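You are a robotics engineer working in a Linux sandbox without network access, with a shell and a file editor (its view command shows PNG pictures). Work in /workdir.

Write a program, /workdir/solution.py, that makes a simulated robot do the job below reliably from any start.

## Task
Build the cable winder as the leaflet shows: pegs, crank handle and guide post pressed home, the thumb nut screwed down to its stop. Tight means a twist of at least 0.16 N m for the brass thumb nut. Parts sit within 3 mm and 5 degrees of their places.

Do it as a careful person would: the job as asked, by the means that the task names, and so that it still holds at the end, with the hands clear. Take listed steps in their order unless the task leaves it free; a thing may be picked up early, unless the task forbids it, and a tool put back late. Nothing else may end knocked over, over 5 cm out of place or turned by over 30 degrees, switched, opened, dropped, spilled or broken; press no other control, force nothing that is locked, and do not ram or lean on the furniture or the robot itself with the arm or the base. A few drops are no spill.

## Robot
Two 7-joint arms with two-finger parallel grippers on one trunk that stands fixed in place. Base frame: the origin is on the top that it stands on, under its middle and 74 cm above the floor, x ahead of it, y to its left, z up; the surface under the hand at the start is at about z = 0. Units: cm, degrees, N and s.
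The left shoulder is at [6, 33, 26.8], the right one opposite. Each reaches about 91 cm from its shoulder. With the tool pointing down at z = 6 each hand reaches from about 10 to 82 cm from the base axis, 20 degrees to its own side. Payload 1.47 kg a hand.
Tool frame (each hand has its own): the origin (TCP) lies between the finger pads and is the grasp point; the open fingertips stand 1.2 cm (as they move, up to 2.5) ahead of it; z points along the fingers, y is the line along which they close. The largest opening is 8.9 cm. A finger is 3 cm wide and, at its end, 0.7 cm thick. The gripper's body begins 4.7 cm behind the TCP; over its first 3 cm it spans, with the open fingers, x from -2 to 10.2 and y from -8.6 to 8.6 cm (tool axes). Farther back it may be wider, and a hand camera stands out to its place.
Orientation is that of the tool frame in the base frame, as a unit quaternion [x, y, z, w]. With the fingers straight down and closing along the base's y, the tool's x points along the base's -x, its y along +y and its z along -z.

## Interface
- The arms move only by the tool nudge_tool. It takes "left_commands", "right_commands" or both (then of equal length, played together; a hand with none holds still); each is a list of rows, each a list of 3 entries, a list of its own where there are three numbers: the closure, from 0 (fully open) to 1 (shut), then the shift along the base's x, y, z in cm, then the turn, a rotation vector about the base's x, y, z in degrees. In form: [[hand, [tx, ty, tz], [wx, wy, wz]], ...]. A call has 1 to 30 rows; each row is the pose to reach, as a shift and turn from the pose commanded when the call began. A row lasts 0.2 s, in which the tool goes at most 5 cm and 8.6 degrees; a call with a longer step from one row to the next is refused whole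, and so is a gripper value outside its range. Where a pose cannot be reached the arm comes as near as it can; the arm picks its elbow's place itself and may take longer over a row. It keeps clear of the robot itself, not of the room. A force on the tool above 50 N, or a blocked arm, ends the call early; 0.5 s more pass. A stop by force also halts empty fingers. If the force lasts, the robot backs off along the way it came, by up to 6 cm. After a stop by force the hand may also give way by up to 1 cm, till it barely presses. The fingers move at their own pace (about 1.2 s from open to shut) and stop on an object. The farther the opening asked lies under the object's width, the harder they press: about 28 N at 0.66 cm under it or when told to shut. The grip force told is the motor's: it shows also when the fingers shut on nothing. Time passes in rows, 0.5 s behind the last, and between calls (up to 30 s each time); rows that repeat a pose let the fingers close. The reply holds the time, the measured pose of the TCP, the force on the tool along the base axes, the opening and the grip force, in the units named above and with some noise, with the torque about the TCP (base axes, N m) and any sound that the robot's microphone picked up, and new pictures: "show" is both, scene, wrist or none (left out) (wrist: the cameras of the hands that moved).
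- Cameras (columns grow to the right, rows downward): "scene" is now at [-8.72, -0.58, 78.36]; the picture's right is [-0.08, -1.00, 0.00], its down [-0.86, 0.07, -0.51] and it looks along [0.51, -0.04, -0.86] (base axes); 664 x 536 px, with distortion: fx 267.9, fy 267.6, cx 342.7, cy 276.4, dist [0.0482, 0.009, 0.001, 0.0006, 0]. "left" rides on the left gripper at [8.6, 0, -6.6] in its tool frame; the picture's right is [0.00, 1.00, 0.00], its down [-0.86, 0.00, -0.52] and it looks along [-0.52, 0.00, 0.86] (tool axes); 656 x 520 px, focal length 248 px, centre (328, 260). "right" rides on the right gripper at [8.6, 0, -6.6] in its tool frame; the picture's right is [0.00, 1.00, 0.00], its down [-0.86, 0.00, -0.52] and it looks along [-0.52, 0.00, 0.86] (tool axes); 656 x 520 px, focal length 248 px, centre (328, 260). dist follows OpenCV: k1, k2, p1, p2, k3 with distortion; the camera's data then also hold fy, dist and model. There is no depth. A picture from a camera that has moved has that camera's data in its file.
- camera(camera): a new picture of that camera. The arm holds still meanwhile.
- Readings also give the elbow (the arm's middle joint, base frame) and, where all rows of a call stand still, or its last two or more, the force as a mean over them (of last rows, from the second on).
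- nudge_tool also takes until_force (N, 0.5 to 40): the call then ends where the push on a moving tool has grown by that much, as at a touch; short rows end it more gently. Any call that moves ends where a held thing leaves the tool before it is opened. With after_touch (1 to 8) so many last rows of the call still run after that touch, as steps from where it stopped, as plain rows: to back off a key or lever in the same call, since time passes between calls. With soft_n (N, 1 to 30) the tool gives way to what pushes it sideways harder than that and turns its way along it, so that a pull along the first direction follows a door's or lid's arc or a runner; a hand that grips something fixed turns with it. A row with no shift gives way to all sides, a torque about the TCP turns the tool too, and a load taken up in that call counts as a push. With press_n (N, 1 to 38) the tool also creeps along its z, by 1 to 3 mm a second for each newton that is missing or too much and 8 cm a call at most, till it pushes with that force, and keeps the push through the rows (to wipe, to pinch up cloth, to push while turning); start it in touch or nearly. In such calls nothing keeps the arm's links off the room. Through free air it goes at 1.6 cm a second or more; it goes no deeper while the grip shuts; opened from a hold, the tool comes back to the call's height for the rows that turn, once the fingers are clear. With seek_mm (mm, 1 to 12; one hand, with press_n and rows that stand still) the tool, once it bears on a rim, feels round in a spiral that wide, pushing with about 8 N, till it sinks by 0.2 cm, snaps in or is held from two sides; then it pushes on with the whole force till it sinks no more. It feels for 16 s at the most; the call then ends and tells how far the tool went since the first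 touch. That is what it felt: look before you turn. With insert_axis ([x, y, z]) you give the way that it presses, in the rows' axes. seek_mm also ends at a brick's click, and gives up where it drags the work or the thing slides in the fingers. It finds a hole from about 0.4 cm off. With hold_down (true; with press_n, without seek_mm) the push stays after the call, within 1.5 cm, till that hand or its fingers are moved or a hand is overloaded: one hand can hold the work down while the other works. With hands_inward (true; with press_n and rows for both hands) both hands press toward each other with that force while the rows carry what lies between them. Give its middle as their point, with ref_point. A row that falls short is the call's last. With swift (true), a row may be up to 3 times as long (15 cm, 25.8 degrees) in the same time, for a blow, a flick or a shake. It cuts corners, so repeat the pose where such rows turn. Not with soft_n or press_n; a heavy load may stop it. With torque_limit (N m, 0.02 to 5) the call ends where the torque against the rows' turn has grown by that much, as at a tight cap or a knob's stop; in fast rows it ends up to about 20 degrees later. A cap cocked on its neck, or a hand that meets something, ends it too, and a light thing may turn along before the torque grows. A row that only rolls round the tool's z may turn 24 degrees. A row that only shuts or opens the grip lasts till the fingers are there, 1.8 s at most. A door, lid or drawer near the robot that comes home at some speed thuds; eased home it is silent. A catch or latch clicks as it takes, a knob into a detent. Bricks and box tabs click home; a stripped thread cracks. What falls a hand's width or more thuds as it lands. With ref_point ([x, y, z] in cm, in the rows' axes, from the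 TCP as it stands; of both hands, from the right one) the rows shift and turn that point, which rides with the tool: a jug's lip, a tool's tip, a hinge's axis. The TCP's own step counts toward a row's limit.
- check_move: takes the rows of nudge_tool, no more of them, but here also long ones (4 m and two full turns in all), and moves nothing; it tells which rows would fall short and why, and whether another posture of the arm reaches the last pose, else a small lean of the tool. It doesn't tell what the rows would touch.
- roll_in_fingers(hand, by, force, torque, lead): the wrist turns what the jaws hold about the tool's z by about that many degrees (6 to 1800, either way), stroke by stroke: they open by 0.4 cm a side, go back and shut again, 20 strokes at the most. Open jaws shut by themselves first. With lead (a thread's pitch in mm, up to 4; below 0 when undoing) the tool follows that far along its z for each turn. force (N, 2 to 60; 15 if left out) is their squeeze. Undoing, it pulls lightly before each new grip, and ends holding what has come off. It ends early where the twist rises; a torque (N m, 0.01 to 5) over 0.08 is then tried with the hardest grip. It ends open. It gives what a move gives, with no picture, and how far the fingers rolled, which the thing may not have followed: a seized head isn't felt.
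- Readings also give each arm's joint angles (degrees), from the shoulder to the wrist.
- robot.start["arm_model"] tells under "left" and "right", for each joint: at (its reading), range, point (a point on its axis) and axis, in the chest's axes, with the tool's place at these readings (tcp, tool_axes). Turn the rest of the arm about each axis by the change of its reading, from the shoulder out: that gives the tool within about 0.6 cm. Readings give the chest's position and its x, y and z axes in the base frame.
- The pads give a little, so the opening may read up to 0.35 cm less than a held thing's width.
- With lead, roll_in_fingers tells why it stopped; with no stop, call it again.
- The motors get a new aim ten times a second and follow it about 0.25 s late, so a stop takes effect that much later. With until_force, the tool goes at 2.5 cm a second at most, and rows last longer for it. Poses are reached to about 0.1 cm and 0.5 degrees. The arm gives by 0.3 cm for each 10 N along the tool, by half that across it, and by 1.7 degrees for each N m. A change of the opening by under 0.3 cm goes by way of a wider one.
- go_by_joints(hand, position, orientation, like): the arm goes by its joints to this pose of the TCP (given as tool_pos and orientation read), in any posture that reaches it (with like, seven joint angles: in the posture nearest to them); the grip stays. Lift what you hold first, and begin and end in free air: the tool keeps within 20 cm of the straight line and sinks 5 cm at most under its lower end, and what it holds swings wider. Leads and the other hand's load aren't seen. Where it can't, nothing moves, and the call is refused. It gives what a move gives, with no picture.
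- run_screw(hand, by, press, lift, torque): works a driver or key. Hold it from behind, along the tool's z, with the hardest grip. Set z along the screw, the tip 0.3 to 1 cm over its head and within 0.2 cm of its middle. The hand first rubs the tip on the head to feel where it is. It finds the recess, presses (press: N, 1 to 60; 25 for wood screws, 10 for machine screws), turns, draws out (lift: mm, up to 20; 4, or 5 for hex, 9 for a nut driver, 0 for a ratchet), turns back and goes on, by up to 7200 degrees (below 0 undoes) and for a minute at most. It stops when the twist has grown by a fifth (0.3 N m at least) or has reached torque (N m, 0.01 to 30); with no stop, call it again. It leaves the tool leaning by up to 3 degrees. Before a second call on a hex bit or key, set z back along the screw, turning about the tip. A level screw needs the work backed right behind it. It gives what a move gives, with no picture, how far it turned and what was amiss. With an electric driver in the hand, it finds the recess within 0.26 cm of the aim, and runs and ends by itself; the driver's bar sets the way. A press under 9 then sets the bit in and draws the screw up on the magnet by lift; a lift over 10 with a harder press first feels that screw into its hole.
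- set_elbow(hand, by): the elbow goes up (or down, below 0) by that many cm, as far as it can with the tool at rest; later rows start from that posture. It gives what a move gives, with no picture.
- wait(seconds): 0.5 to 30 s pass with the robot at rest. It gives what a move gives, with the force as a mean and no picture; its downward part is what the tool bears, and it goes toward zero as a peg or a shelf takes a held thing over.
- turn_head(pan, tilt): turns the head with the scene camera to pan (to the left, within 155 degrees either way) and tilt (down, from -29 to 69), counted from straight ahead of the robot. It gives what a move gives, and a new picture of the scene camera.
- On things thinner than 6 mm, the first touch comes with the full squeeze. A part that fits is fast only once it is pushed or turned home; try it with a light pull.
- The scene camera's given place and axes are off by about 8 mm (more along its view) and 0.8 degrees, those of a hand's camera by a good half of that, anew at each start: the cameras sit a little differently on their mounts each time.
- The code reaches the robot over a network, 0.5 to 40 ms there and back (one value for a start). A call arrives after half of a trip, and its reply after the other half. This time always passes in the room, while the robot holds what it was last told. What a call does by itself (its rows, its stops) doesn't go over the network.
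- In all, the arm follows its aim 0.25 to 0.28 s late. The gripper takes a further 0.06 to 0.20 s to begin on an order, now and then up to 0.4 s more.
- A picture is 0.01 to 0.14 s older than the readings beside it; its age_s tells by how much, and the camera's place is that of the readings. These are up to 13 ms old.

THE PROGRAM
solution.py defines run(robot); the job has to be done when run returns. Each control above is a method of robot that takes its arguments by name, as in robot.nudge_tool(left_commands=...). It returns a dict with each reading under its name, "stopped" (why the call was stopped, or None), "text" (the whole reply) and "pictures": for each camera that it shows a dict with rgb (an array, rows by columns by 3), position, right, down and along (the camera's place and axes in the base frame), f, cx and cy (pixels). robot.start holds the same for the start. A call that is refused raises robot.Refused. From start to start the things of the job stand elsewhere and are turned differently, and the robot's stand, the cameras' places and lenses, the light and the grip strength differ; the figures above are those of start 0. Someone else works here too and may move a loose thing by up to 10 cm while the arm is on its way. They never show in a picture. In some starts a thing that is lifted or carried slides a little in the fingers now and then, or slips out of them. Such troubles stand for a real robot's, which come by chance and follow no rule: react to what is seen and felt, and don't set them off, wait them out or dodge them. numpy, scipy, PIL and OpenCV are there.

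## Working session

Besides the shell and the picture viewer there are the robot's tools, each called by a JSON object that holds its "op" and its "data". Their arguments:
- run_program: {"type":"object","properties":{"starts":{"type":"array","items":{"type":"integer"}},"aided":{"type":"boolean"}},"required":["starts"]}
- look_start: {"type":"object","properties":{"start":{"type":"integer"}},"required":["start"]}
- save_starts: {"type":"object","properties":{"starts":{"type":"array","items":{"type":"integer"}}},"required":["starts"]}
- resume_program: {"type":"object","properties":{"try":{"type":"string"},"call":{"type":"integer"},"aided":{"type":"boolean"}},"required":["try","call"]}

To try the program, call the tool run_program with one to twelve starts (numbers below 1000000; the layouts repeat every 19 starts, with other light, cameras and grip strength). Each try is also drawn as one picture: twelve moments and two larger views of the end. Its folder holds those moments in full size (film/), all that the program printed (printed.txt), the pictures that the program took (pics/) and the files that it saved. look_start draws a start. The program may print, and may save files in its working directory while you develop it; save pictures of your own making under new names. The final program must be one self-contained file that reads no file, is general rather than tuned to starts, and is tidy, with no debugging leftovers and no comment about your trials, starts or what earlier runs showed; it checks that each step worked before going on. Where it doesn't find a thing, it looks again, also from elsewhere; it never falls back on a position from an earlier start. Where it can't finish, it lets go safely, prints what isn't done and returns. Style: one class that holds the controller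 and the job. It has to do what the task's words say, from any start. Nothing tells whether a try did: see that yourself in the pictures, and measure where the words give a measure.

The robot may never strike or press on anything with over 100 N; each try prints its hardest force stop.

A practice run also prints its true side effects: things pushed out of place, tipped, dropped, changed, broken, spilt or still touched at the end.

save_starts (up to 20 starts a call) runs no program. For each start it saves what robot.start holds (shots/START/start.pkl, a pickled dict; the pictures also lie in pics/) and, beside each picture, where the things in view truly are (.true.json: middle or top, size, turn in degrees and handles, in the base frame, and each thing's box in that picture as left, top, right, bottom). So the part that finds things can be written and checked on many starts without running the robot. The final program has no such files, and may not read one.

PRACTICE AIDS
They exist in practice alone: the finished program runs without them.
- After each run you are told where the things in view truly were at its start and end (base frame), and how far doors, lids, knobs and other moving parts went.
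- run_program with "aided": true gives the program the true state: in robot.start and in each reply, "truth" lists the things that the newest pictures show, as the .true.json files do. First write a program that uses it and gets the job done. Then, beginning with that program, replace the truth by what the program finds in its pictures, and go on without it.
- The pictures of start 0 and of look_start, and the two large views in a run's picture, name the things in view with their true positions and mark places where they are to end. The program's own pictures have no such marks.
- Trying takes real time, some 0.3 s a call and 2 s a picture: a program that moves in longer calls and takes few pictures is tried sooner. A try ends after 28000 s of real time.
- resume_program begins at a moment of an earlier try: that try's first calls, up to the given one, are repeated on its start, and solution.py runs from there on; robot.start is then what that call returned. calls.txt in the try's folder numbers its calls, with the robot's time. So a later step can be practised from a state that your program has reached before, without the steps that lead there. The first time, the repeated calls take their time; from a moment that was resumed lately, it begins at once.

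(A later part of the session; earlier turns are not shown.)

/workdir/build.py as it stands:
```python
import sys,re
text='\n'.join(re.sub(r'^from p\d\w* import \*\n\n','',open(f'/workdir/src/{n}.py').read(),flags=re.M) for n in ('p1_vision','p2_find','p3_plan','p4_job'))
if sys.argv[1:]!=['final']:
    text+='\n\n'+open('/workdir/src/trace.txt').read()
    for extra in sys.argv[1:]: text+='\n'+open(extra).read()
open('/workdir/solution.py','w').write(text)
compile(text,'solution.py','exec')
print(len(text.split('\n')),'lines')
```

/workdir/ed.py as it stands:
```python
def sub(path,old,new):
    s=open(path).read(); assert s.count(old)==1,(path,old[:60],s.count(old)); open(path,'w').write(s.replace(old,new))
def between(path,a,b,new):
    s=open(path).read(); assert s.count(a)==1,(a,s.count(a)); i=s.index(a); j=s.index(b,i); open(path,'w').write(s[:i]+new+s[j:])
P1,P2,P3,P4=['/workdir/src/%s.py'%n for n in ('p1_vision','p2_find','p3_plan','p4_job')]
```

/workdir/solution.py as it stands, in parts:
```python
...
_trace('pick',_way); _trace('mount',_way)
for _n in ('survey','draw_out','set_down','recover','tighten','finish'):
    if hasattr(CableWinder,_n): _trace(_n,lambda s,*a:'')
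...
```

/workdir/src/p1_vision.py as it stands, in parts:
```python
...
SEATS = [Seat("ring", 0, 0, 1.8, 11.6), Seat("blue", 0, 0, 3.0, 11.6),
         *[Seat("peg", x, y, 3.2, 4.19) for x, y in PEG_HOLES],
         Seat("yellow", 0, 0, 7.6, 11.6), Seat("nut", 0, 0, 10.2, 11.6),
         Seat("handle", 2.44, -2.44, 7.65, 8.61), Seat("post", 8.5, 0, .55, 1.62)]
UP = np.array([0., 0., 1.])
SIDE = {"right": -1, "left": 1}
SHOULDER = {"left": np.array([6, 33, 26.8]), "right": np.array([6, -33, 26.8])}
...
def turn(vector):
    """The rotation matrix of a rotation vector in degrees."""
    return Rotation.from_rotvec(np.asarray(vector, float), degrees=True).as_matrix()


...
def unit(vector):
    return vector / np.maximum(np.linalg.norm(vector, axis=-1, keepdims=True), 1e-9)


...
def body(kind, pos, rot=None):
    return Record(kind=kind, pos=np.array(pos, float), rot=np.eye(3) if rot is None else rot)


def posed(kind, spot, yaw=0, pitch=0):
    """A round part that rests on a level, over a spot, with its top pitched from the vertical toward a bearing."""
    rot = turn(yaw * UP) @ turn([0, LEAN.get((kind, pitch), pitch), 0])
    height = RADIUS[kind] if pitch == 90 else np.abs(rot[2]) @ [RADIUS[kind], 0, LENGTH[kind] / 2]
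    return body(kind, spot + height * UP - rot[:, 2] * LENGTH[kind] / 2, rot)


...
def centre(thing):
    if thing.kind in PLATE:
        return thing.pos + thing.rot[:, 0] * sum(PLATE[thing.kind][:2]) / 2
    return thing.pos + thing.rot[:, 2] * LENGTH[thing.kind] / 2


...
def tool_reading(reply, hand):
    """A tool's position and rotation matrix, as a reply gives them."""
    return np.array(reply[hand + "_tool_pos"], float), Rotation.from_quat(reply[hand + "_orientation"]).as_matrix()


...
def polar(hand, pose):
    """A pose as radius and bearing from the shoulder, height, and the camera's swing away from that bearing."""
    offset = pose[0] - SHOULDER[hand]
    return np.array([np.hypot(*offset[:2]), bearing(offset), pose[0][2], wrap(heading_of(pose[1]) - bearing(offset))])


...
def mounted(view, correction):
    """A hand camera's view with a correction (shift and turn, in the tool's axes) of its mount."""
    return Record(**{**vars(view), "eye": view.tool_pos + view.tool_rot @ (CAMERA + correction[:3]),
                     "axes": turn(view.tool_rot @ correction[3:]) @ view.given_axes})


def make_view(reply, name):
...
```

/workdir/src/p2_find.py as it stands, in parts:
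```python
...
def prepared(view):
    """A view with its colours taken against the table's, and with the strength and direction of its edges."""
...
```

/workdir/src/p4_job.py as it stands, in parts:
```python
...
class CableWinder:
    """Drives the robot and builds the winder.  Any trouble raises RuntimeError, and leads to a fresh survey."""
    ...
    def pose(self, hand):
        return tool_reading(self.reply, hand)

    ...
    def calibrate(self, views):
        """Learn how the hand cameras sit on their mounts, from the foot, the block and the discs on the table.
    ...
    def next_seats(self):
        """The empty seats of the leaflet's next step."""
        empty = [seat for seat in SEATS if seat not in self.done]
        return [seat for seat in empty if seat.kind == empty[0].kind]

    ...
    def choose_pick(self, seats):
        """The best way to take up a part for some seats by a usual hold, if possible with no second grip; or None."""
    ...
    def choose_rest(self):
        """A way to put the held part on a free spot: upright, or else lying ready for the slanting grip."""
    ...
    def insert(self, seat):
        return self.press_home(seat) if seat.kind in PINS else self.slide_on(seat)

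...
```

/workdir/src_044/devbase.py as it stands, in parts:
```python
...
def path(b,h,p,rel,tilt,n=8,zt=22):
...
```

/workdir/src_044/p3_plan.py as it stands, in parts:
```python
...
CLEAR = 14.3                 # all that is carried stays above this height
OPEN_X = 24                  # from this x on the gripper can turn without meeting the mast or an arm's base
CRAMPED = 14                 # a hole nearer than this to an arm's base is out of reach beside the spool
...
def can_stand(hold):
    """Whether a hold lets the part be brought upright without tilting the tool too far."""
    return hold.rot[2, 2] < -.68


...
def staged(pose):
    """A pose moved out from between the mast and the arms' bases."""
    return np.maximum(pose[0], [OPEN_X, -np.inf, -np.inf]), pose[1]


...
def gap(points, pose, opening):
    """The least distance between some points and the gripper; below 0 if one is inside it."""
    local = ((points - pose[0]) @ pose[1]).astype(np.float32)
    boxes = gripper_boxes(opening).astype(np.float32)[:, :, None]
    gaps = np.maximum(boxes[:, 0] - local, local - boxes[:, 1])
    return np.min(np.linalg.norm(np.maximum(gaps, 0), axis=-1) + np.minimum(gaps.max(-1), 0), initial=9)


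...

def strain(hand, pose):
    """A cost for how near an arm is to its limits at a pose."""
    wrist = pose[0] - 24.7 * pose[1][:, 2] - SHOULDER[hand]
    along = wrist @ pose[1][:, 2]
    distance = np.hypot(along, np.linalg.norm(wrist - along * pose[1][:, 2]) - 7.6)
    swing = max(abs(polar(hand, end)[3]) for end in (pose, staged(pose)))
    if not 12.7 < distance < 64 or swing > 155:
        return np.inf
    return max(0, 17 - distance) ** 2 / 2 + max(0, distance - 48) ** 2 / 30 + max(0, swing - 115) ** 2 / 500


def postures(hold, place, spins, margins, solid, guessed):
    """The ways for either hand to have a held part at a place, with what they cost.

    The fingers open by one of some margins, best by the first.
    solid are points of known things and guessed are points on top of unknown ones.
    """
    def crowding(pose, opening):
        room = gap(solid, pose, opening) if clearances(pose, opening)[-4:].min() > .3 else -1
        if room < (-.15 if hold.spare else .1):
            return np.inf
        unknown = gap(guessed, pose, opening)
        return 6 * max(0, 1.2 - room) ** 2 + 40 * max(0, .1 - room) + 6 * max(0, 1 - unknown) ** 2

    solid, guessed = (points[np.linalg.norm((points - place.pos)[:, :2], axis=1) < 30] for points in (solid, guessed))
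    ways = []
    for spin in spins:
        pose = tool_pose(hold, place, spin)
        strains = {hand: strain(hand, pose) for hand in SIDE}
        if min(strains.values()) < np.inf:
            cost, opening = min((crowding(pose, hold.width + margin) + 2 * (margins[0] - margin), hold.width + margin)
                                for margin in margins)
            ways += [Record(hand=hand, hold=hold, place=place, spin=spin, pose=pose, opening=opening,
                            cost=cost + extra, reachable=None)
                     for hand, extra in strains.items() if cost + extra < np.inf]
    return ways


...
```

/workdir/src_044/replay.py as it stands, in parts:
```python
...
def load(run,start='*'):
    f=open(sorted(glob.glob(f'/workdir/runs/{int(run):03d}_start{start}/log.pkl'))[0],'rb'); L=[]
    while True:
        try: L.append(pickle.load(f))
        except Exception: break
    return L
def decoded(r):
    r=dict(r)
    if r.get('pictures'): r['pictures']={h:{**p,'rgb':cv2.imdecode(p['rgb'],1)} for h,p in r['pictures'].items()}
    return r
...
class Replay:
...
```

```bash
cd /workdir && grep -nE "^MOUNT|\* complete" runs/044_start415/printed.txt | cut -c1-160; grep -nE "^MOUNT|\* complete" runs/044_start422/printed.txt | cut -c1-160; sed -n 416,424p runs/044_start415/printed.txt | cut -c1-150;  sed -n 299,304p runs/044_start422/printed.txt | cut -c1-150; sed -n 365,380p runs/044_start415/calls.txt; cat > t62.py <<'E'
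import sys,time,re; sys.path.insert(0,'src')
from replay import *
from p4_job import *
for st in (415,422):
    L=load(44,str(st)); j=CableWinder(Replay(L)); V=[]
    for n in range(1,45):
        r=L[n][2]
        if L[n][0]=='nudge_tool' and r.get('pictures') and len(V)<8:
            r=decoded(r); h=list(r['pictures'])[0]; V.append(prepared(mounted(make_view(r,h),j.correction[h])))
    print(st,j.calibrate(V),{k:v.round(4).tolist() for k,v in j.correction.items()})
E
python3 t62.py
```

```text
43:MOUNT left ring at [19.04  2.29  4.9 ] tilt -1 swing 54 cost 1.0
65:  * complete [19.03  2.26] 151.6 spool 151.7 ['0.82/74']
80:MOUNT left blue at [19.03  2.26  3.  ] tilt -18 swing -7 cost 0.2
102:  * complete [19.03  2.34] 151.4 spool 151.2 ['0.92/270']
169:MOUNT right peg at [16.39  3.74  3.2 ] tilt 0 swing 77 cost 0.6
190:  * complete [19.09  2.32] 151.5 spool 147.8 ['0.90/90']
209:MOUNT right peg at [21.62  0.72  3.2 ] tilt -35 swing -97 cost 0.2
230:  * complete [18.96  2.28] 151.5 spool 149.5 ['0.96/84']
346:MOUNT left peg at [17.51 -0.28  3.2 ] tilt -35 swing -46 cost 0.9
368:  * complete [19.06  2.37] 151.2 spool 151.9 ['0.87/85']
64:MOUNT right ring at [25.52  3.41  4.9 ] tilt -18 swing -102 cost 0.0
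85:  * complete [25.47  3.45] -99.9 spool -100.1 ['0.83/75']
100:MOUNT right blue at [25.47  3.45  3.  ] tilt -18 swing -116 cost 0.3
122:  * complete [25.44  3.45] -99.8 spool -100.3 ['0.90/273']
217:MOUNT right peg at [22.59  3.97  3.2 ] tilt 0 swing 104 cost 0.9
238:  * complete [25.51  3.46] -99.6 spool -104.6 ['0.87/89']
254:MOUNT right peg at [28.38  2.67  3.2 ] tilt -1 swing -72 cost 0.9
275:  * complete [25.46  3.38] -99.9 spool -102.2 ['0.80/90']
Trouble: test drop.
RECOVER 
   369 t731 nudge l 3 [7.92, 6.8, 17.42] F [-0.4, 0.0, -0.6] w 2.12 0.0 e47  
   370 t732 nudge l 1 [7.93, 6.78, 17.54] F [0.6, 0.2, 0.5] w 2.12 0.0 e47  
SURVEY 
   372 t735 nudge l 16 [23.9, 12.34, 22.92] F [0.1, -0.5, -0.6] w 0.63 0.2 e56  
   373 t736 nudge l 1 [23.91, 12.34, 22.92] F [-0.1, -0.3, -0.2] w 0.63 0.1 e56 show=wrist  
   375 t740 nudge l 16 [38.06, 2.47, 23.1] F [-0.4, 0.4, -0.8] w 0.63 0.0 e56  
   376 t741 nudge l 1 [38.03, 2.48, 23.09] F [0.9, -0.3, 0.4] w 0.63 0.0 e56 show=wrist  
Trouble: test drop.
RECOVER 
   279 t571 nudge r 3 [38.69, -17.64, 17.49] F [0.7, -0.1, -0.7] w 2.07 0.1 e55  
   280 t572 nudge r 1 [38.82, -17.65, 17.61] F [0.2, 0.4, -0.6] w 2.07 0.0 e55  
SURVEY 
   282 t577 nudge r 20 [33.03, -11.66, 19.8] F [-0.2, -0.4, -0.3] w 0.53 0.0 e52  
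365 725.0 s nudge_tool
366 726.5 s wait
367 728.9 s nudge_tool
368 729.6 s nudge_tool
369 730.8 s nudge_tool
370 731.5 s nudge_tool
371 731.5 s check_move
372 735.3 s nudge_tool
373 736.0 s nudge_tool
374 736.1 s check_move
375 739.8 s nudge_tool
376 740.6 s nudge_tool
377 740.6 s check_move
378 744.8 s nudge_tool
379 745.5 s nudge_tool
380 745.6 s check_move
415 True {'left': [-0.1145, -0.1244, -0.5044, 0.2104, -0.5203, -0.155], 'right': [0.3279, -0.0426, -0.6395, 0.1352, -0.3042, 0.2448]}
422 True {'left': [0.517, 0.0434, 0.2879, 0.0436, -0.4287, 0.2845], 'right': [0.3574, 0.081, -1.1063, 0.3158, 0.3344, 0.079]}
```

```bash
cd /workdir && cat > src/res2.txt <<'E'
# ---- resume test
_init=CableWinder.__init__
def _resumed(s,robot):
    _init(s,robot)
    a=abs(robot.start['left_tool_pos'][0]-7.93)<.5
    c={'left': [-0.1145, -0.1244, -0.5044, 0.2104, -0.5203, -0.155], 'right': [0.3279, -0.0426, -0.6395, 0.1352, -0.3042, 0.2448]} if a else {'left': [0.517, 0.0434, 0.2879, 0.0436, -0.4287, 0.2845], 'right': [0.3574, 0.081, -1.1063, 0.3158, 0.3344, 0.079]}
    s.correction={k:np.array(v) for k,v in c.items()}; s.started=True; s.lost=False
    s.foot=s.spool=body('foot',[19.06,2.37,0],turn(151.4*UP)) if a else body('foot',[25.46,3.4,0],turn(-100*UP))
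    s.done=SEATS[:5] if a else [SEATS[i] for i in (0,1,3,5)]
    s.closure={h:1-robot.start[h+'_grip_width']/8.9 for h in SIDE}
CableWinder.__init__=_resumed
E
PYTHONPATH=/workdir python3 - <<'E'
from ed import *
sub('src/trace.txt',"('survey','draw_out',","('survey','draw_aside','draw_out',")
E
python3 build.py src/res2.txt
```

```text
1767 lines
```

{"op": "resume_program", "data": {"try": "044_start415", "call": 370, "aided": true}}

```text
start 415: the program ran to its end; ended at 1484 s after 300 calls; force stops 0; side effects: none; picture: runs/045_start415/film.png
truly, at the start (base frame, cm): winder foot middle [16.9, 3.4, 5.8], turned 152.0 degrees; orange bearing ring middle [30.1, 1.6, 0.6], turned 88.0 degrees; blue disc middle [23.4, 23.4, 1.6], turned 171.0 degrees; yellow disc middle [38.0, 14.8, 1.3], turned -89.0 degrees; winding peg middle [8.5, -19.3, 2.7], turned -56.0 degrees; winding peg middle [38.1, -2.2, 2.7], turned -8.0 degrees; winding peg middle [42.6, -28.6, 2.7], turned 89.0 degrees; winding peg middle [13.5, -27.2, 2.7], turned 49.0 degrees; brass thumb nut middle [33.2, -6.5, 0.7], turned -126.0 degrees; red crank handle middle [37.5, -23.3, 2.7], turned -179.0 degrees; black guide post middle [34.4, -0.2, 3.6], turned -3.0 degrees; cable winder leaflet middle [55.3, -4.0, 13.3], turned -92.0 degrees; black fuse cap middle [36.5, 33.5, 1.3], turned 90.0 degrees; peg block middle [26.5, -19.5, 0.9], turned -90.0 degrees; ceramic fuse middle [37.8, 40.5, 2.0], turned 90.0 degrees; purple cell middle [42.7, 46.5, 3.5], turned 90.0 degrees
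truly, at the end (base frame, cm): winder foot middle [17.0, 3.5, 5.8], turned 152.0 degrees; blue disc middle [19.1, 2.3, 4.6], turned 151.0 degrees; yellow disc middle [19.1, 2.3, 8.9], turned 152.0 degrees; winding peg middle [21.7, 0.8, 5.9], turned -103.0 degrees; winding peg middle [17.7, -0.3, 5.9], turned -64.0 degrees; winding peg middle [16.5, 3.7, 5.9], turned 154.0 degrees; winding peg middle [20.5, 4.9, 5.9], turned 29.0 degrees; brass thumb nut middle [19.1, 2.3, 10.9], turned -133.0 degrees; red crank handle middle [18.1, 5.6, 10.4], turned -113.0 degrees; black guide post middle [11.7, 6.3, 4.2], turned 28.0 degrees; silver battery charger middle [34.8, 56.0, 3.4], turned 90.0 degrees; green blanking plug middle [34.8, 47.0, 2.4], turned 90.0 degrees; purple cell middle [38.9, 46.5, 3.5], turned -90.0 degrees; plug block middle [37.8, 61.0, 1.8], turned -90.0 degrees; purple cell middle [42.7, 46.5, 3.5], turned 90.0 degrees; charging bar leaflet middle [57.8, 59.0, 13.3], turned -90.0 degrees
 e56  
   293 t1471 nudge r 7 [11.72, 6.32, 17.06] F [-0.6, 0.0, -0.4] w 2.76 0.0 e56  
   294 t1472 nudge r 1 [11.73, 6.32, 17.02] F [-0.2, 0.2, -0.1] w 2.76 0.1 e56 show=wrist  
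  * is_seated ('post', True, array([ 0.01, -0.01,  0.07,  0.  ])) ['0.90/91']
The post is mounted.
  * complete [19.16  2.32] 151.6 spool 151.5 ['0.90/91']
FINISH 
RECOVER 
   295 t1473 nudge r 3 [11.72, 6.31, 17.02] F [0.2, -0.4, -0.3] w 2.76 0.1 e56  
   296 t1474 nudge r 1 [11.71, 6.27, 17.55] F [-0.2, -0.8, -0.3] w 2.76 0.0 e56  
   298 t1479 nudge r 20 [35.95, -21.89, 23.03] F [0.2, 0.3, -0.6] w 2.76 0.1 e50  
   299 t1483 nudge r 20 [30.01, -56.01, 30.03] F [0.8, 0.2, -0.5] w 2.76 0.0 e49  
   300 t1484 nudge r 1 [30.03, -55.99, 30.02] F [0.8, -0.2, 0.1] w 2.76 0.0 e49  
The cable winder is built.
cpu 108
```

```bash
cd /workdir && grep -E "PICK|Trouble|take_stock|DRAW|SET_DOWN|mounted" runs/045_start415/printed.txt | cut -c1-220; grep -A3 DRAW_ASIDE runs/045_start415/printed.txt | cut -c1-150
```

```text
  * take_stock missing []; block[ 26.52 -19.45   0.  ] yellow[38.  14.8  0. ] nut[33.2  -6.54  0.  ] post[34.45 -0.22  0.  ] handle[ 37.48 -23.3    0.  ] peg[6.65 4.09 0.7 ] ['0.36/536']
PICK right peg at [6.65 4.09 0.7 ] tilt 0 swing -21 cost 16.2
DRAW_ASIDE 
Trouble: the right hand touched something on its way down.
  * take_stock missing []; block[ 26.51 -19.48   0.  ] yellow[38.01 14.79  0.  ] post[34.45 -0.22  0.  ] nut[33.18 -6.53  0.  ] handle[ 37.52 -23.28   0.  ] peg[6.38 4.27 0.7 ] ['0.15/336']
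PICK right peg at [6.38 4.27 0.7 ] tilt -18 swing -22 cost 10.9
DRAW_ASIDE 
Trouble: the right hand touched something on its way down.
  * take_stock missing []; block[ 26.54 -19.48   0.  ] yellow[38.01 14.79  0.  ] post[34.46 -0.23  0.  ] nut[33.21 -6.54  0.  ] handle[ 37.52 -23.3    0.  ] peg[5.19 4.54 0.7 ] ['0.25/303']
PICK right peg at [5.19 4.54 0.7 ] tilt -18 swing -14 cost 3.8
SET_DOWN 
PICK left peg at [33.32  3.71  0.7 ] tilt 55 swing -15 cost 2.3
The peg is mounted.
PICK left yellow at [38.01 14.79  0.  ] tilt -18 swing 75 cost 1.2
The yellow is mounted.
PICK left nut at [33.21 -6.54  0.  ] tilt -0 swing -5 cost 0.0
The nut is mounted.
PICK right handle at [ 37.52 -23.3    0.  ] tilt -0 swing 28 cost 0.5
The handle is mounted.
PICK right post at [34.46 -0.23  0.  ] tilt -0 swing 86 cost 0.0
The post is mounted.
DRAW_ASIDE 
   46 t845 nudge r 8 [7.81, 9.27, 3.74] F [1.3, -0.6, 2.6] w 2.02 1.3 e54 until_force=6 stopped in row 7 (right hand): the force on the tool changed b
Trouble: the right hand touched something on its way down.
RECOVER 
--
DRAW_ASIDE 
   88 t947 nudge r 8 [6.57, 8.19, 3.56] F [0.5, -0.4, 0.8] w 1.96 0.1 e52 until_force=6  
Trouble: the right hand touched something on its way down.
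RECOVER 
```

{"op": "resume_program", "data": {"try": "044_start422", "call": 280, "aided": true}}

```text
start 422: the program ran to its end; ended at 1454 s after 396 calls; force stops 0; side effects: none; picture: runs/046_start422/film.png
truly, at the start (base frame, cm): winder foot middle [25.1, 1.1, 5.8], turned -100.0 degrees; orange bearing ring middle [46.2, 2.9, 0.6], turned -130.0 degrees; blue disc middle [26.1, 23.3, 1.6], turned 0.0 degrees; yellow disc middle [43.4, 13.3, 1.3], turned 123.0 degrees; winding peg middle [36.8, -3.4, 2.7], turned 94.0 degrees; winding peg middle [23.1, -36.9, 2.7], turned -179.0 degrees; winding peg middle [43.4, -4.6, 2.7], turned 159.0 degrees; winding peg middle [13.0, -8.9, 2.7], turned -87.0 degrees; brass thumb nut middle [17.8, -12.9, 0.7], turned 176.0 degrees; red crank handle middle [13.2, -15.4, 2.7], turned -4.0 degrees; black guide post middle [45.8, -24.6, 3.6], turned -134.0 degrees; cable winder leaflet middle [62.3, 0.6, 13.3], turned -92.0 degrees; black fuse cap middle [41.5, 33.5, 1.3], turned 90.0 degrees; ceramic fuse middle [42.8, 40.5, 2.0], turned 90.0 degrees; peg block middle [31.5, -19.5, 0.9], turned -90.0 degrees; purple cell middle [43.9, 46.5, 3.5], turned -90.0 degrees
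truly, at the end (base frame, cm): winder foot middle [25.1, 1.1, 5.8], turned -100.0 degrees; blue disc middle [25.6, 3.5, 4.6], turned -11.0 degrees; yellow disc middle [25.6, 3.5, 8.9], turned -100.0 degrees; winding peg middle [22.7, 4.0, 5.9], turned 117.0 degrees; winding peg middle [25.0, 0.5, 5.9], turned 67.0 degrees; winding peg middle [28.5, 2.9, 5.9], turned -99.0 degrees; brass thumb nut middle [25.5, 3.4, 10.9], turned -162.0 degrees; red crank handle middle [22.8, 1.5, 10.4], turned 14.0 degrees; black guide post middle [24.2, -4.8, 4.2], turned -83.0 degrees; silver battery charger middle [39.8, 56.0, 3.4], turned 90.0 degrees; green blanking plug middle [39.8, 47.0, 2.4], turned 90.0 degrees; purple cell middle [43.9, 46.5, 3.5], turned -90.0 degrees; plug block middle [42.8, 61.0, 1.8], turned -90.0 degrees; purple cell middle [47.7, 46.5, 3.5], turned 90.0 degrees; black fuse cap middle [41.5, 33.5, 1.3], turned 90.0 degrees; charging bar leaflet middle [62.9, 59.0, 13.3], turned -90.0 degrees
ss_n=13  snap
   389 t1444 nudge r 3 [24.19, -4.83, 7.51] F [0.6, 0.4, -0.5] w 2.79 0.1 e45  
   390 t1446 nudge r 7 [24.15, -4.84, 16.92] F [0.4, 0.4, -0.6] w 2.79 0.0 e45  
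   391 t1446 nudge r 1 [24.14, -4.84, 16.95] F [0.6, 0.0, 0.1] w 2.79 0.1 e45 show=wrist  
  * is_seated ('post', True, array([ 0.01, -0.01, -0.15,  0.  ])) ['0.92/79']
The post is mounted.
  * complete [25.6   3.48] -99.7 spool -100.3 ['0.92/79']
FINISH 
RECOVER 
   392 t1448 nudge r 3 [24.15, -4.85, 16.94] F [0.2, 0.5, -0.7] w 2.79 0.0 e45  
   393 t1449 nudge r 1 [24.1, -4.88, 17.45] F [0.3, 0.5, 0.5] w 2.79 0.0 e45  
   395 t1454 nudge r 20 [31.34, -53.4, 29.46] F [-0.6, -0.6, -0.4] w 2.79 0.1 e52  
   396 t1454 nudge r 2 [29.92, -56.0, 29.93] F [0.3, 0.5, 1.3] w 2.79 0.0 e53  
The cable winder is built.
cpu 319
```

```bash
cd /workdir && grep -E "PICK|Trouble|DRAW|SET_DOWN|mounted" runs/046_start422/printed.txt | cut -c1-220; uptime; nproc; cat src/drop2.txt
```

```text
PICK left peg at [ 23.05 -25.08   0.7 ] tilt 55 swing -23 cost 7.6
Trouble: the left hand was stopped in row 8 (left hand): the arm was blocked (forearm on something outside); the commanded pose is now the measured one.
PICK left peg at [ 23.06 -25.13   0.7 ] tilt 55 swing -22 cost 10.1
Trouble: the left hand was stopped in row 1 (left hand): the arm was blocked (hand on something outside); the commanded pose is now the measured one.
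PICK left peg at [ 23.04 -25.12   0.7 ] tilt 55 swing -23 cost 16.1
The peg is mounted.
PICK right peg at [ 38.78 -21.99   0.7 ] tilt -0 swing -25 cost 2.0
SET_DOWN 
PICK right peg at [32.45 -4.82  0.7 ] tilt 55 swing 124 cost 2.1
The peg is mounted.
PICK right yellow at [43.4  13.28  0.  ] tilt -18 swing -108 cost 1.3
The yellow is mounted.
PICK left nut at [ 17.76 -12.99   0.  ] tilt 0 swing -104 cost 0.5
Trouble: the left hand fell short.
PICK right nut at [25.52  3.41 10.98] tilt 0 swing -46 cost 0.0
The nut is mounted.
PICK left handle at [ 13.18 -15.55   0.  ] tilt 18 swing -84 cost 2.7
The handle is mounted.
PICK right post at [ 45.84 -24.66   0.  ] tilt -0 swing 3 cost 0.5
The post is mounted.
 06:12:52 up 17:14,  0 users,  load average: 0.01, 0.05, 0.10
2
# ---- recovery test: lets go of the discs near the foot's edge, unknown to the job
import random as _rnd
_travel=CableWinder.travel
_drops={}
def _dropping(s,hand,pose):
    key=len(s.done)
    if s.hand==hand and s.is_holding() and key not in _drops and s.hold.kind in DISCS:
        _drops[key]=1
        s.make_room(hand); s.parked.discard(hand)
        steps=subdivide([s.pose(hand),*s.way(hand,pose)],1,3); reach=_rnd.uniform(6,10.5) if s.hold.kind=='blue' else _rnd.uniform(7,11)
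        far=[i for i,p in enumerate(steps) if np.linalg.norm((centre(carried(s.hold,p))-s.foot.pos)[:2])>reach]
        if far:
            s.move(hand,steps[:far[-1]+1][::-3][::-1],3.01); c=s.closure[hand]
            s.set_opening(hand,s.hold.width+.7); s.set_opening(hand,8.9*(1-c)); at=s.pose(hand)[0]
            s.robot.wait(seconds=2); s.reply=s.robot.nudge_tool(**s.rows(hand,[s.pose(hand)]),show='both')
            print('DROPPED',s.hold.kind,'at',at,[(np.array(t['centre']),t['tilt']) for t in s.reply.get('truth') or [] if _NAMES[s.hold.kind] in t['name']])
            raise RuntimeError('test drop')
    return _travel(s,hand,pose)
CableWinder.travel=_dropping
_step=CableWinder.step
def _short(s):
    if len(s.done)>=7: raise SystemError('enough')
    _step(s)
CableWinder.step=_short
TRIES=4
```

```bash
cd /workdir && f=runs/046_start422/printed.txt; for n in $(grep -n "^Trouble" $f | cut -d: -f1); do sed -n "$((n-10)),$((n+3))p" $f | cut -c1-230; echo ...; done
```

```text
   35 t629 nudge l 1 [27.98, 29.52, 22.98] F [-0.3, 0.5, 0.6] w 0.55 0.0 e50 show=wrist  
  * is_seated ('peg', False, array([-0.01, -0.01,  0.6 ,  0.  ])) ['0.13/542']
  * is_seated ('peg', False, array([ 0.01, -0.01,  0.6 ,  0.  ])) ['0.16/544']
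  * take_stock missing []; block[ 31.47 -19.56   0.  ] yellow[43.4  13.28  0.  ] nut[ 17.76 -12.97   0.  ] post[ 45.84 -24.65   0.  ] handle[ 13.15 -15.55   0.  ] peg[ 38.77 -22.     0.7 ] peg[ 23.05 -25.08   0.7 ] ['0.29/186']
PICK left peg at [ 23.05 -25.08   0.7 ] tilt 55 swing -23 cost 7.6
   38 t664 nudge l 20 [34.68, 3.24, 19.93] F [0.8, -0.1, 0.4] w 2.45 0.0 e56  
   39 t668 nudge l 15 [23.57, -20.62, 17.59] F [-0.2, 0.1, -0.8] w 2.45 0.1 e51  
   40 t669 nudge l 1 [23.59, -20.59, 17.58] F [-0.6, -0.1, 0.5] w 2.45 0.1 e51 show=wrist  
  * track_part [ 23.04 -25.06   0.7 ] ['0.89'] ['0.89/102']
   41 t674 nudge l 9 [23.61, -20.44, 8.36] F [-0.3, 0.0, -0.2] w 2.45 0.0 e46 until_force=6 stopped in row 8 (left hand): the arm was blocked (forearm on somethin 
Trouble: the left hand was stopped in row 8 (left hand): the arm was blocked (forearm on something outside); the commanded pose is now the measured one.
RECOVER 
   42 t675 nudge l 3 [23.63, -20.45, 8.36] F [-0.2, 0.4, 0.2] w 2.45 0.1 e46  
   43 t677 nudge l 7 [23.52, -20.45, 17.54] F [0.7, -0.4, -0.1] w 2.45 0.1 e51  
...
   75 t760 nudge l 20 [33.82, -4.64, 20.23] F [-0.4, -0.3, -0.6] w 2.35 0.0 e42  
   76 t762 nudge l 6 [23.29, -20.42, 17.69] F [0.8, 0.5, 0.7] w 2.35 0.1 e36  
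   77 t763 nudge l 1 [23.34, -20.4, 17.72] F [-0.9, -0.3, 0.4] w 2.35 0.1 e36 show=wrist  
  * track_part [ 23.09 -25.04   0.7 ] ['0.81'] ['0.81/102']
   78 t768 nudge l 9 [23.4, -20.38, 4.97] F [0.6, 0.3, 0.2] w 2.35 0.1 e26 until_force=6  
   79 t769 nudge l 1 [23.37, -20.37, 4.98] F [0.9, 0.0, 0.3] w 2.35 0.0 e26 show=wrist  
  * track_part [ 23.05 -24.95   0.7 ] ['0.79', '0.66'] ['0.66/100']
   80 t770 nudge l 1 [23.41, -20.28, 4.79] F [-0.6, 0.5, 0.2] w 2.35 0.0 e27 until_force=6  
   81 t771 nudge l 1 [23.68, -20.37, 3.75] F [0.8, -0.1, 0.4] w 2.35 0.0 e26 until_force=6  
   82 t772 nudge l 1 [23.9, -20.52, 3.67] F [-0.1, -0.5, 0.1] w 2.35 0.0 e25 until_force=6 stopped in row 1 (left hand): the arm was blocked (hand on something o 
Trouble: the left hand was stopped in row 1 (left hand): the arm was blocked (hand on something outside); the commanded pose is now the measured one.
RECOVER 
   83 t773 nudge l 3 [23.89, -20.51, 3.67] F [-0.4, 0.2, 0.5] w 2.35 0.0 e25  
   84 t776 nudge l 10 [23.78, -20.6, 17.53] F [0.8, 0.3, 0.4] w 2.35 0.2 e36  
...
   251 t1096 nudge l 1 [25.51, 3.39, 14.98] F [-0.1, -0.5, -1.3] w 2.85 27.1 e53 until_force=6  
   252 t1096 nudge l 1 [25.47, 3.36, 14.74] F [0.5, -0.4, -0.8] w 2.85 27.8 e53 until_force=6  
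   253 t1097 nudge l 1 [25.56, 3.37, 14.63] F [0.5, -0.2, -0.5] w 2.85 27.3 e54 until_force=6  
   254 t1098 nudge l 1 [25.48, 3.49, 14.6] F [-0.7, -0.1, 0.1] w 2.85 27.3 e54 until_force=6  
   255 t1100 nudge l 6 [25.48, 3.42, 13.7] F [0.8, -0.1, 0.0] w 2.85 27.3 e53 until_force=4 stopped in row 6 (left hand): the force on the tool changed by as much 
TIGHTEN 
   256 t1102 nudge l 3 [25.48, 3.42, 13.7] F [0.5, -0.4, 0.0] w 3.89 0.0 e53  
   257 t1106 nudge l 20 [25.49, 3.44, 13.71] F [0.2, 0.3, 0.3] w 3.89 0.0 e49  
   258 t1108 nudge l 12 [25.66, 3.36, 13.73] F [-0.2, 0.2, 0.3] w 3.89 0.0 e40  
  * complete failed []
Trouble: the left hand fell short.
RECOVER 
   259 t1110 nudge l 3 [25.65, 3.36, 13.73] F [-0.1, -0.5, 0.4] w 3.89 0.0 e40  
   260 t1110 nudge l 3 [25.53, 3.44, 15.6] F [0.4, -0.5, 0.6] w 3.89 0.1 e40  
...
```

```bash
cd /workdir && cat > t63.py <<'E'
import sys; sys.path.insert(0,'src')
from replay import *
from p4_job import *
np.set_printoptions(precision=1,suppress=True)
L=load(46,'422'); M=load(44,'422')[0][2]['arm_model']
def fk(r,hand):
    m=M[hand]; J=m['joints'] if 'joints' in m else m
    pts=[np.array(j['point'],float) for j in J]; ax=[np.array(j['axis'],float) for j in J]; tcp=np.array(m['tcp'],float)
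    for i,(j,q) in enumerate(zip(J,r[hand+'_joint angles'])):
        R=turn(ax[i]*(q-j['at'])); p=pts[i].copy()
        for k in range(i+1,7): pts[k]=p+R@(pts[k]-p); ax[k]=R@ax[k]
        tcp=p+R@(tcp-p)
    c=np.array([0,0,26.81]); return [p+c for p in pts],tcp+c
print(str(M['left'])[:400])
for n in (41,82,257,258):
    r=L[n][2]; pts,tcp=fk(r,'left'); pose=tool_reading(r,'left'); a=pose[1][:,2]
    print(n,r['left_joint angles'],'tcp',tcp,pose[0],'J5',pts[4],'J6',pts[5],'J7',pts[6],'est',pose[0]-24.7*a-7.6*unit(UP-a[2]*a))
    print([l for l in r['text'].split('\n') if 'reach' in l or 'block' in l or 'allow' in l])
print(L[256][2]['left_joint angles'])
E
python3 t63.py
```

```text
{'at': [74.95, -14.03, -43.36, 116.44, -9.96, 74.1, -144.79], 'range': [[-175.0, 175.0], [-116.0, 118.0], [-175.0, 175.0], [-3.0, 181.0], [-175.0, 175.0], [-95.0, 178.0], [-175.0, 175.0]], 'point': [[6.0, 33.0, 0.0], [6.0, 33.0, 0.0], [4.16, 39.86, 28.43], [8.6, 37.22, 29.35], [37.99, 18.11, 27.31], [37.99, 18.11, 27.31], [44.2, 13.73, 17.6]], 'axis': [[0.0, 0.0, -1.0], [0.9657, 0.2596, 0.0], [0.0Traceback (most recent call last):
  File "/workdir/t63.py", line 16, in <module>
    r=L[n][2]; pts,tcp=fk(r,'left'); pose=tool_reading(r,'left'); a=pose[1][:,2]
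                       ~~^^^^^^^^^^
  File "/workdir/t63.py", line 8, in fk
    pts=[np.array(j['point'],float) for j in J]; ax=[np.array(j['axis'],float) for j in J]; tcp=np.array(m['tcp'],float)
                  ~^^^^^^^^^
TypeError: string indices must be integers, not 'str'
```

```bash
cd /workdir && python3 - <<'E'
s=open('t63.py').read()
s=s.replace("J=m['joints'] if 'joints' in m else m","J=[dict(at=a,point=p,axis=x) for a,p,x in zip(m['at'],m['point'],m['axis'])]")
open('t63.py','w').write(s)
E
python3 t63.py | tail -n +2
```

```text
41 [17.5, 41.8, 43.6, 139.2, -22.8, -33.6, -28.0] tcp [ 23.5 -20.5   8.4] [ 23.6 -20.4   8.4] J5 [21.7  3.8 16.9] J6 [21.7  3.8 16.9] J7 [24.4 -8.2 16.9] est [25.2  4.1 16.3]
["left joints allow a turn about the tool's z of: [230.0, -320.0]", 'stopped in row 8 (left hand): the arm was blocked (forearm on something outside); the commanded pose is now the measured one']
82 [-13.3, 89.2, 69.1, 123.0, -140.5, 22.6, 46.2] tcp [ 23.9 -20.6   3.7] [ 23.9 -20.5   3.7] J5 [31.1  2.3 13.4] J6 [31.1  2.3 13.4] J7 [24.8 -8.2 12.2] est [25.6  4.1 11.4]
["left joints allow a turn about the tool's z of: [280.0, -150.0]", 'stopped in row 1 (left hand): the arm was blocked (hand on something outside); the commanded pose is now the measured one']
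257 [118.3, 40.7, -84.9, 121.1, -133.9, -63.9, 149.7] tcp [25.5  3.5 13.7] [25.5  3.4 13.7] J5 [33.   2.  38.4] J6 [33.   2.  38.4] J7 [25.5  3.4 28.7] est [22.8 -3.8 38.4]
["left joints allow a turn about the tool's z of: [360.0, -40.0]"]
258 [118.0, 64.3, -97.6, 124.5, -115.1, -81.8, 175.2] tcp [25.6  3.3 13.7] [25.7  3.4 13.7] J5 [33.3  4.3 38.4] J6 [33.3  4.3 38.4] J7 [25.7  3.4 28.7] est [29.9  9.9 38.4]
["left hand out of reach, approached as far as the arm can: row 8 (row 8: the arm would meet the robot's body; short by 0.0 cm and 7.0 degrees)", "left joints allow a turn about the tool's z of: [360.0, 0.0]"]
[102.7, 19.2, -54.9, 117.7, -161.1, -52.0, 53.5]
```

```bash
cd /workdir && cat > t64.py <<'E'
import sys,glob,re; sys.path.insert(0,'src')
from replay import *
for d in sorted(glob.glob('runs/04[3-6]_start*')):
    run,st=re.search(r'(\d+)_start(\d+)',d).groups()
    try: L=load(run,st)
    except Exception as e: print(d,'no log'); continue
    out=[]
    for h in ('left','right'):
        q=np.array([(n,)+tuple(r[h+'_joint angles']) for n,(_,_,r) in enumerate(L) if h+'_joint angles' in r])
        neg=q[q[:,6]<0,0].astype(int); spans=np.split(neg,np.flatnonzero(np.diff(neg)>30)+1)
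        out.append('%s j6min %.0f |j5|max %.0f neg %s'%(h,q[:,6].min(),np.abs(q[:,5]).max(),[(int(s[0]),int(s[-1])) for s in spans if len(s)]))
    print(d,len(L),out,flush=True)
E
timeout 500 python3 t64.py
```

```text
runs/043_start412 no log
runs/043_start413 no log
runs/043_start414 no log
runs/043_start415 no log
runs/043_start416 no log
runs/043_start417 no log
runs/043_start418 no log
runs/043_start419 no log
runs/043_start420 no log
runs/043_start421 no log
runs/043_start422 no log
runs/043_start423 no log
runs/044_start412 1084 ['left j6min 6 |j5|max 158 neg []', 'right j6min 15 |j5|max 94 neg []']
runs/044_start413 782 ['left j6min -89 |j5|max 175 neg [(258, 355)]', 'right j6min 13 |j5|max 92 neg []']
runs/044_start415 783 ['left j6min -19 |j5|max 168 neg [(106, 110)]', 'right j6min 29 |j5|max 76 neg []']
runs/044_start417 846 ['left j6min -88 |j5|max 173 neg [(108, 112), (638, 845)]', 'right j6min 10 |j5|max 149 neg []']
runs/044_start419 675 ['left j6min -1 |j5|max 97 neg [(268, 270)]', 'right j6min -18 |j5|max 74 neg [(387, 393)]']
runs/044_start422 664 ['left j6min -28 |j5|max 47 neg [(350, 355), (394, 399), (431, 436), (468, 473), (506, 511), (543, 548), (580, 585), (618, 623), (655, 660)]', 'right j6min 26 |j5|max 70 neg []']
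runs/045_start415 301 ['left j6min 13 |j5|max 168 neg []', 'right j6min 30 |j5|max 44 neg []']
runs/046_start422 397 ['left j6min -92 |j5|max 175 neg [(39, 43), (120, 396)]', 'right j6min 24 |j5|max 74 neg []']
```

```bash
cd /workdir && PYTHONPATH=/workdir python3 - <<'E'
from ed import *
sub(P3,'''OPEN_X = 24 ''','''WRIST = (24.7, 7.6)          # how far the wrist's joint lies behind the TCP, and beside the tool's axis
OPEN_X = 24 ''')
between(P3,'def strain(hand, pose):','def postures(','''def strain(hand, pose):
    """A cost for how near an arm is to its limits at a pose, or to having the tool in line with the forearm."""
    axis = pose[1][:, 2]
    wrist = pose[0] - WRIST[0] * axis - SHOULDER[hand]
    distance = np.hypot(wrist @ axis, np.linalg.norm(np.cross(wrist, axis)) - WRIST[1])
    swing = max(abs(polar(hand, end)[3]) for end in (pose, staged(pose)))
    if not 12.7 < distance < 64 or swing > 155:
        return np.inf
    outward = axis[:2] @ unit((pose[0] - SHOULDER[hand])[:2])
    excess = np.maximum(0, [17 - distance, distance - 48, swing - 115, outward - .6])
    return excess ** 2 @ [1 / 2, 1 / 30, 1 / 500, 400]


def overhang(pose, solid):
    """How far the wrist, which hangs under a slanting tool, may dip below the top of something on the table."""
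    axis = pose[1][:, 2]
    wrist = pose[0] - WRIST[0] * axis - WRIST[1] * unit(UP - axis[2] * axis)
    near = (np.linalg.norm((solid - wrist)[:, :2], axis=1) < 10) & (solid[:, 2] < 12)
    return np.max(solid[near, 2] + 6 - wrist[2], initial=0)


''')
sub(P3,'''        room = gap(solid, pose, opening) if''','''        room = gap(known, pose, opening) if''')
sub(P3,'''        unknown = gap(guessed, pose, opening)
        return 6 * max(0, 1.2 - room) ** 2 + 40 * max(0, .1 - room) + 6 * max(0, 1 - unknown) ** 2

    solid, guessed = (points[np.linalg.norm((points - place.pos)[:, :2], axis=1) < 30] for points in (solid, guessed))
''','''        doubt = 6 * max(0, 1 - gap(unknown, pose, opening)) ** 2 + 4 * overhang(pose, solid)
        return 6 * max(0, 1.2 - room) ** 2 + 40 * max(0, .1 - room) + doubt

    known, unknown = (points[np.linalg.norm((points - place.pos)[:, :2], axis=1) < 30] for points in (solid, guessed))
''')
E
cat > t65.py <<'E'
import sys,time; sys.path.insert(0,'src')
from p4_job import *
class R: start={'head pan, tilt':[0,60]}
j=CableWinder(R()); j.foot=j.spool=body('foot',[25.46,3.46,0],turn(-100*UP)); j.done=SEATS[:2]+[SEATS[3],SEATS[5]]; j.is_reachable=lambda w:True
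def show(w): return w and '%s width %.1f open %.1f tilt %.0f swing %.0f cost %.1f at %s'%(w.hand,w.hold.width,w.opening,np.degrees(np.arcsin(w.pose[1][2,0])),polar(w.hand,w.pose)[3],w.cost,centre(w.place).round(1))
others=[body('block',[31.48,-19.5,0],turn(-90*UP)),body('yellow',[43.4,13.3,0]),body('nut',[17.8,-13,0]),body('post',[45.8,-24.6,0]),body('handle',[13.2,-15.5,0])]
for spot in ([23.3,-22.5,0],[36,0,0],[30,22,0]):
  for yaw in range(0,360,45):
    j.hand=None; j.loose=others+[posed('peg',np.array(spot),yaw,90)]
    t=time.time(); w=j.choose_pick(j.next_seats()); r=None
    if w and not can_stand(w.hold):
        j.hand,j.hold,j.loose=w.hand,w.hold,others; r=j.choose_rest(); j.hand=None; j.loose=others+[r.place]; r=j.choose_pick(j.next_seats())
    print(spot,yaw,show(w),'| then',show(r),'%.1fs'%(time.time()-t))
E
python3 t65.py
```

```text
[23.3, -22.5, 0] 0 right width 1.4 open 3.2 tilt -18 swing -31 cost 0.6 at [ 23.3 -22.5   0.7] | then right width 1.4 open 3.2 tilt 55 swing 89 cost 1.8 at [36.   1.   0.7] 1.7s
[23.3, -22.5, 0] 45 right width 1.4 open 2.4 tilt -18 swing 14 cost 5.6 at [ 23.3 -22.5   0.7] | then right width 1.4 open 3.2 tilt 55 swing 89 cost 1.8 at [36.   1.   0.7] 1.7s
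[23.3, -22.5, 0] 90 left width 1.4 open 2.4 tilt 0 swing -18 cost 3.3 at [ 23.3 -22.5   0.7] | then left width 1.4 open 3.2 tilt 55 swing -106 cost 1.8 at [36.   1.   0.7] 2.1s
[23.3, -22.5, 0] 135 left width 1.4 open 3.2 tilt 0 swing 28 cost 2.3 at [ 23.3 -22.5   0.7] | then left width 1.4 open 3.2 tilt 55 swing -106 cost 1.8 at [36.   1.   0.7] 1.7s
[23.3, -22.5, 0] 180 left width 1.4 open 3.2 tilt 0 swing -107 cost 0.2 at [ 23.3 -22.5   0.7] | then left width 1.4 open 3.2 tilt 55 swing -106 cost 1.8 at [36.   1.   0.7] 1.7s
[23.3, -22.5, 0] 225 left width 1.4 open 3.2 tilt 18 swing -61 cost 0.6 at [ 23.3 -22.5   0.7] | then left width 1.4 open 3.2 tilt 55 swing -106 cost 1.8 at [36.   1.   0.7] 1.8s
[23.3, -22.5, 0] 270 right width 1.4 open 3.2 tilt 55 swing 64 cost 7.8 at [ 23.3 -22.5   0.7] | then None 0.9s
[23.3, -22.5, 0] 315 right width 1.4 open 2.4 tilt -18 swing -76 cost 6.2 at [ 23.3 -22.5   0.7] | then right width 1.4 open 3.2 tilt 55 swing 89 cost 1.8 at [36.   1.   0.7] 2.0s
[36, 0, 0] 0 left width 1.4 open 3.2 tilt 55 swing -134 cost 5.0 at [36.   0.   0.7] | then None 0.7s
[36, 0, 0] 45 left width 1.4 open 3.2 tilt 55 swing -90 cost 1.8 at [36.   0.   0.7] | then None 0.7s
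[36, 0, 0] 90 right width 1.4 open 3.2 tilt 35 swing 42 cost 1.2 at [36.   0.   0.7] | then right width 1.4 open 3.2 tilt 55 swing 138 cost 3.9 at [35.  -5.   0.7] 2.3s
[36, 0, 0] 135 right width 1.4 open 3.2 tilt 0 swing -94 cost 0.0 at [36.   0.   0.7] | then right width 1.4 open 3.2 tilt 55 swing 89 cost 1.8 at [36.   1.   0.7] 2.1s
[36, 0, 0] 180 right width 1.4 open 3.2 tilt 0 swing -48 cost 0.0 at [36.   0.   0.7] | then right width 1.4 open 3.2 tilt 55 swing 89 cost 1.8 at [36.   1.   0.7] 1.6s
[36, 0, 0] 225 left width 1.4 open 3.2 tilt 35 swing -87 cost 1.2 at [36.   0.   0.7] | then left width 1.4 open 3.2 tilt 55 swing -85 cost 1.8 at [35.  -5.   0.7] 2.0s
[36, 0, 0] 270 right width 1.4 open 3.2 tilt 55 swing 44 cost 11.1 at [36.   0.   0.7] | then None 0.7s
[36, 0, 0] 315 right width 1.4 open 3.2 tilt 55 swing 90 cost 10.3 at [36.   0.   0.7] | then None 0.7s
[30, 22, 0] 0 left width 1.4 open 3.2 tilt 0 swing 24 cost 0.0 at [30.  22.   0.7] | then left width 1.4 open 3.2 tilt 55 swing -106 cost 1.8 at [36.   1.   0.7] 1.8s
[30, 22, 0] 45 left width 1.4 open 3.2 tilt 55 swing -114 cost 1.8 at [30.  22.   0.7] | then None 0.7s
[30, 22, 0] 90 left width 1.4 open 3.2 tilt 55 swing -69 cost 1.8 at [30.  22.   0.7] | then None 0.7s
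[30, 22, 0] 135 left width 1.4 open 3.2 tilt 0 swing -21 cost 0.0 at [30.  22.   0.7] | then left width 1.4 open 3.2 tilt 55 swing -106 cost 1.8 at [36.   1.   0.7] 1.6s
[30, 22, 0] 180 left width 1.4 open 3.2 tilt 0 swing 25 cost 0.0 at [30.  22.   0.7] | then left width 1.4 open 3.2 tilt 55 swing -106 cost 1.8 at [36.   1.   0.7] 1.6s
[30, 22, 0] 225 left width 1.4 open 3.2 tilt 0 swing -109 cost 0.0 at [30.  22.   0.7] | then left width 1.4 open 3.2 tilt 55 swing -106 cost 1.8 at [36.   1.   0.7] 1.6s
[30, 22, 0] 270 left width 1.4 open 3.2 tilt 0 swing -64 cost 0.0 at [30.  22.   0.7] | then left width 1.4 open 3.2 tilt 55 swing -106 cost 1.8 at [36.   1.   0.7] 1.6s
[30, 22, 0] 315 right width 1.4 open 3.2 tilt 55 swing 70 cost 1.9 at [30.  22.   0.7] | then None 0.7s
```

```bash
cd /workdir && sed -i 's/^TRIES=7/TRIES=8/' src/drop.txt && python3 build.py src/drop.txt && cp -r src src_047
```

```text
1790 lines
```

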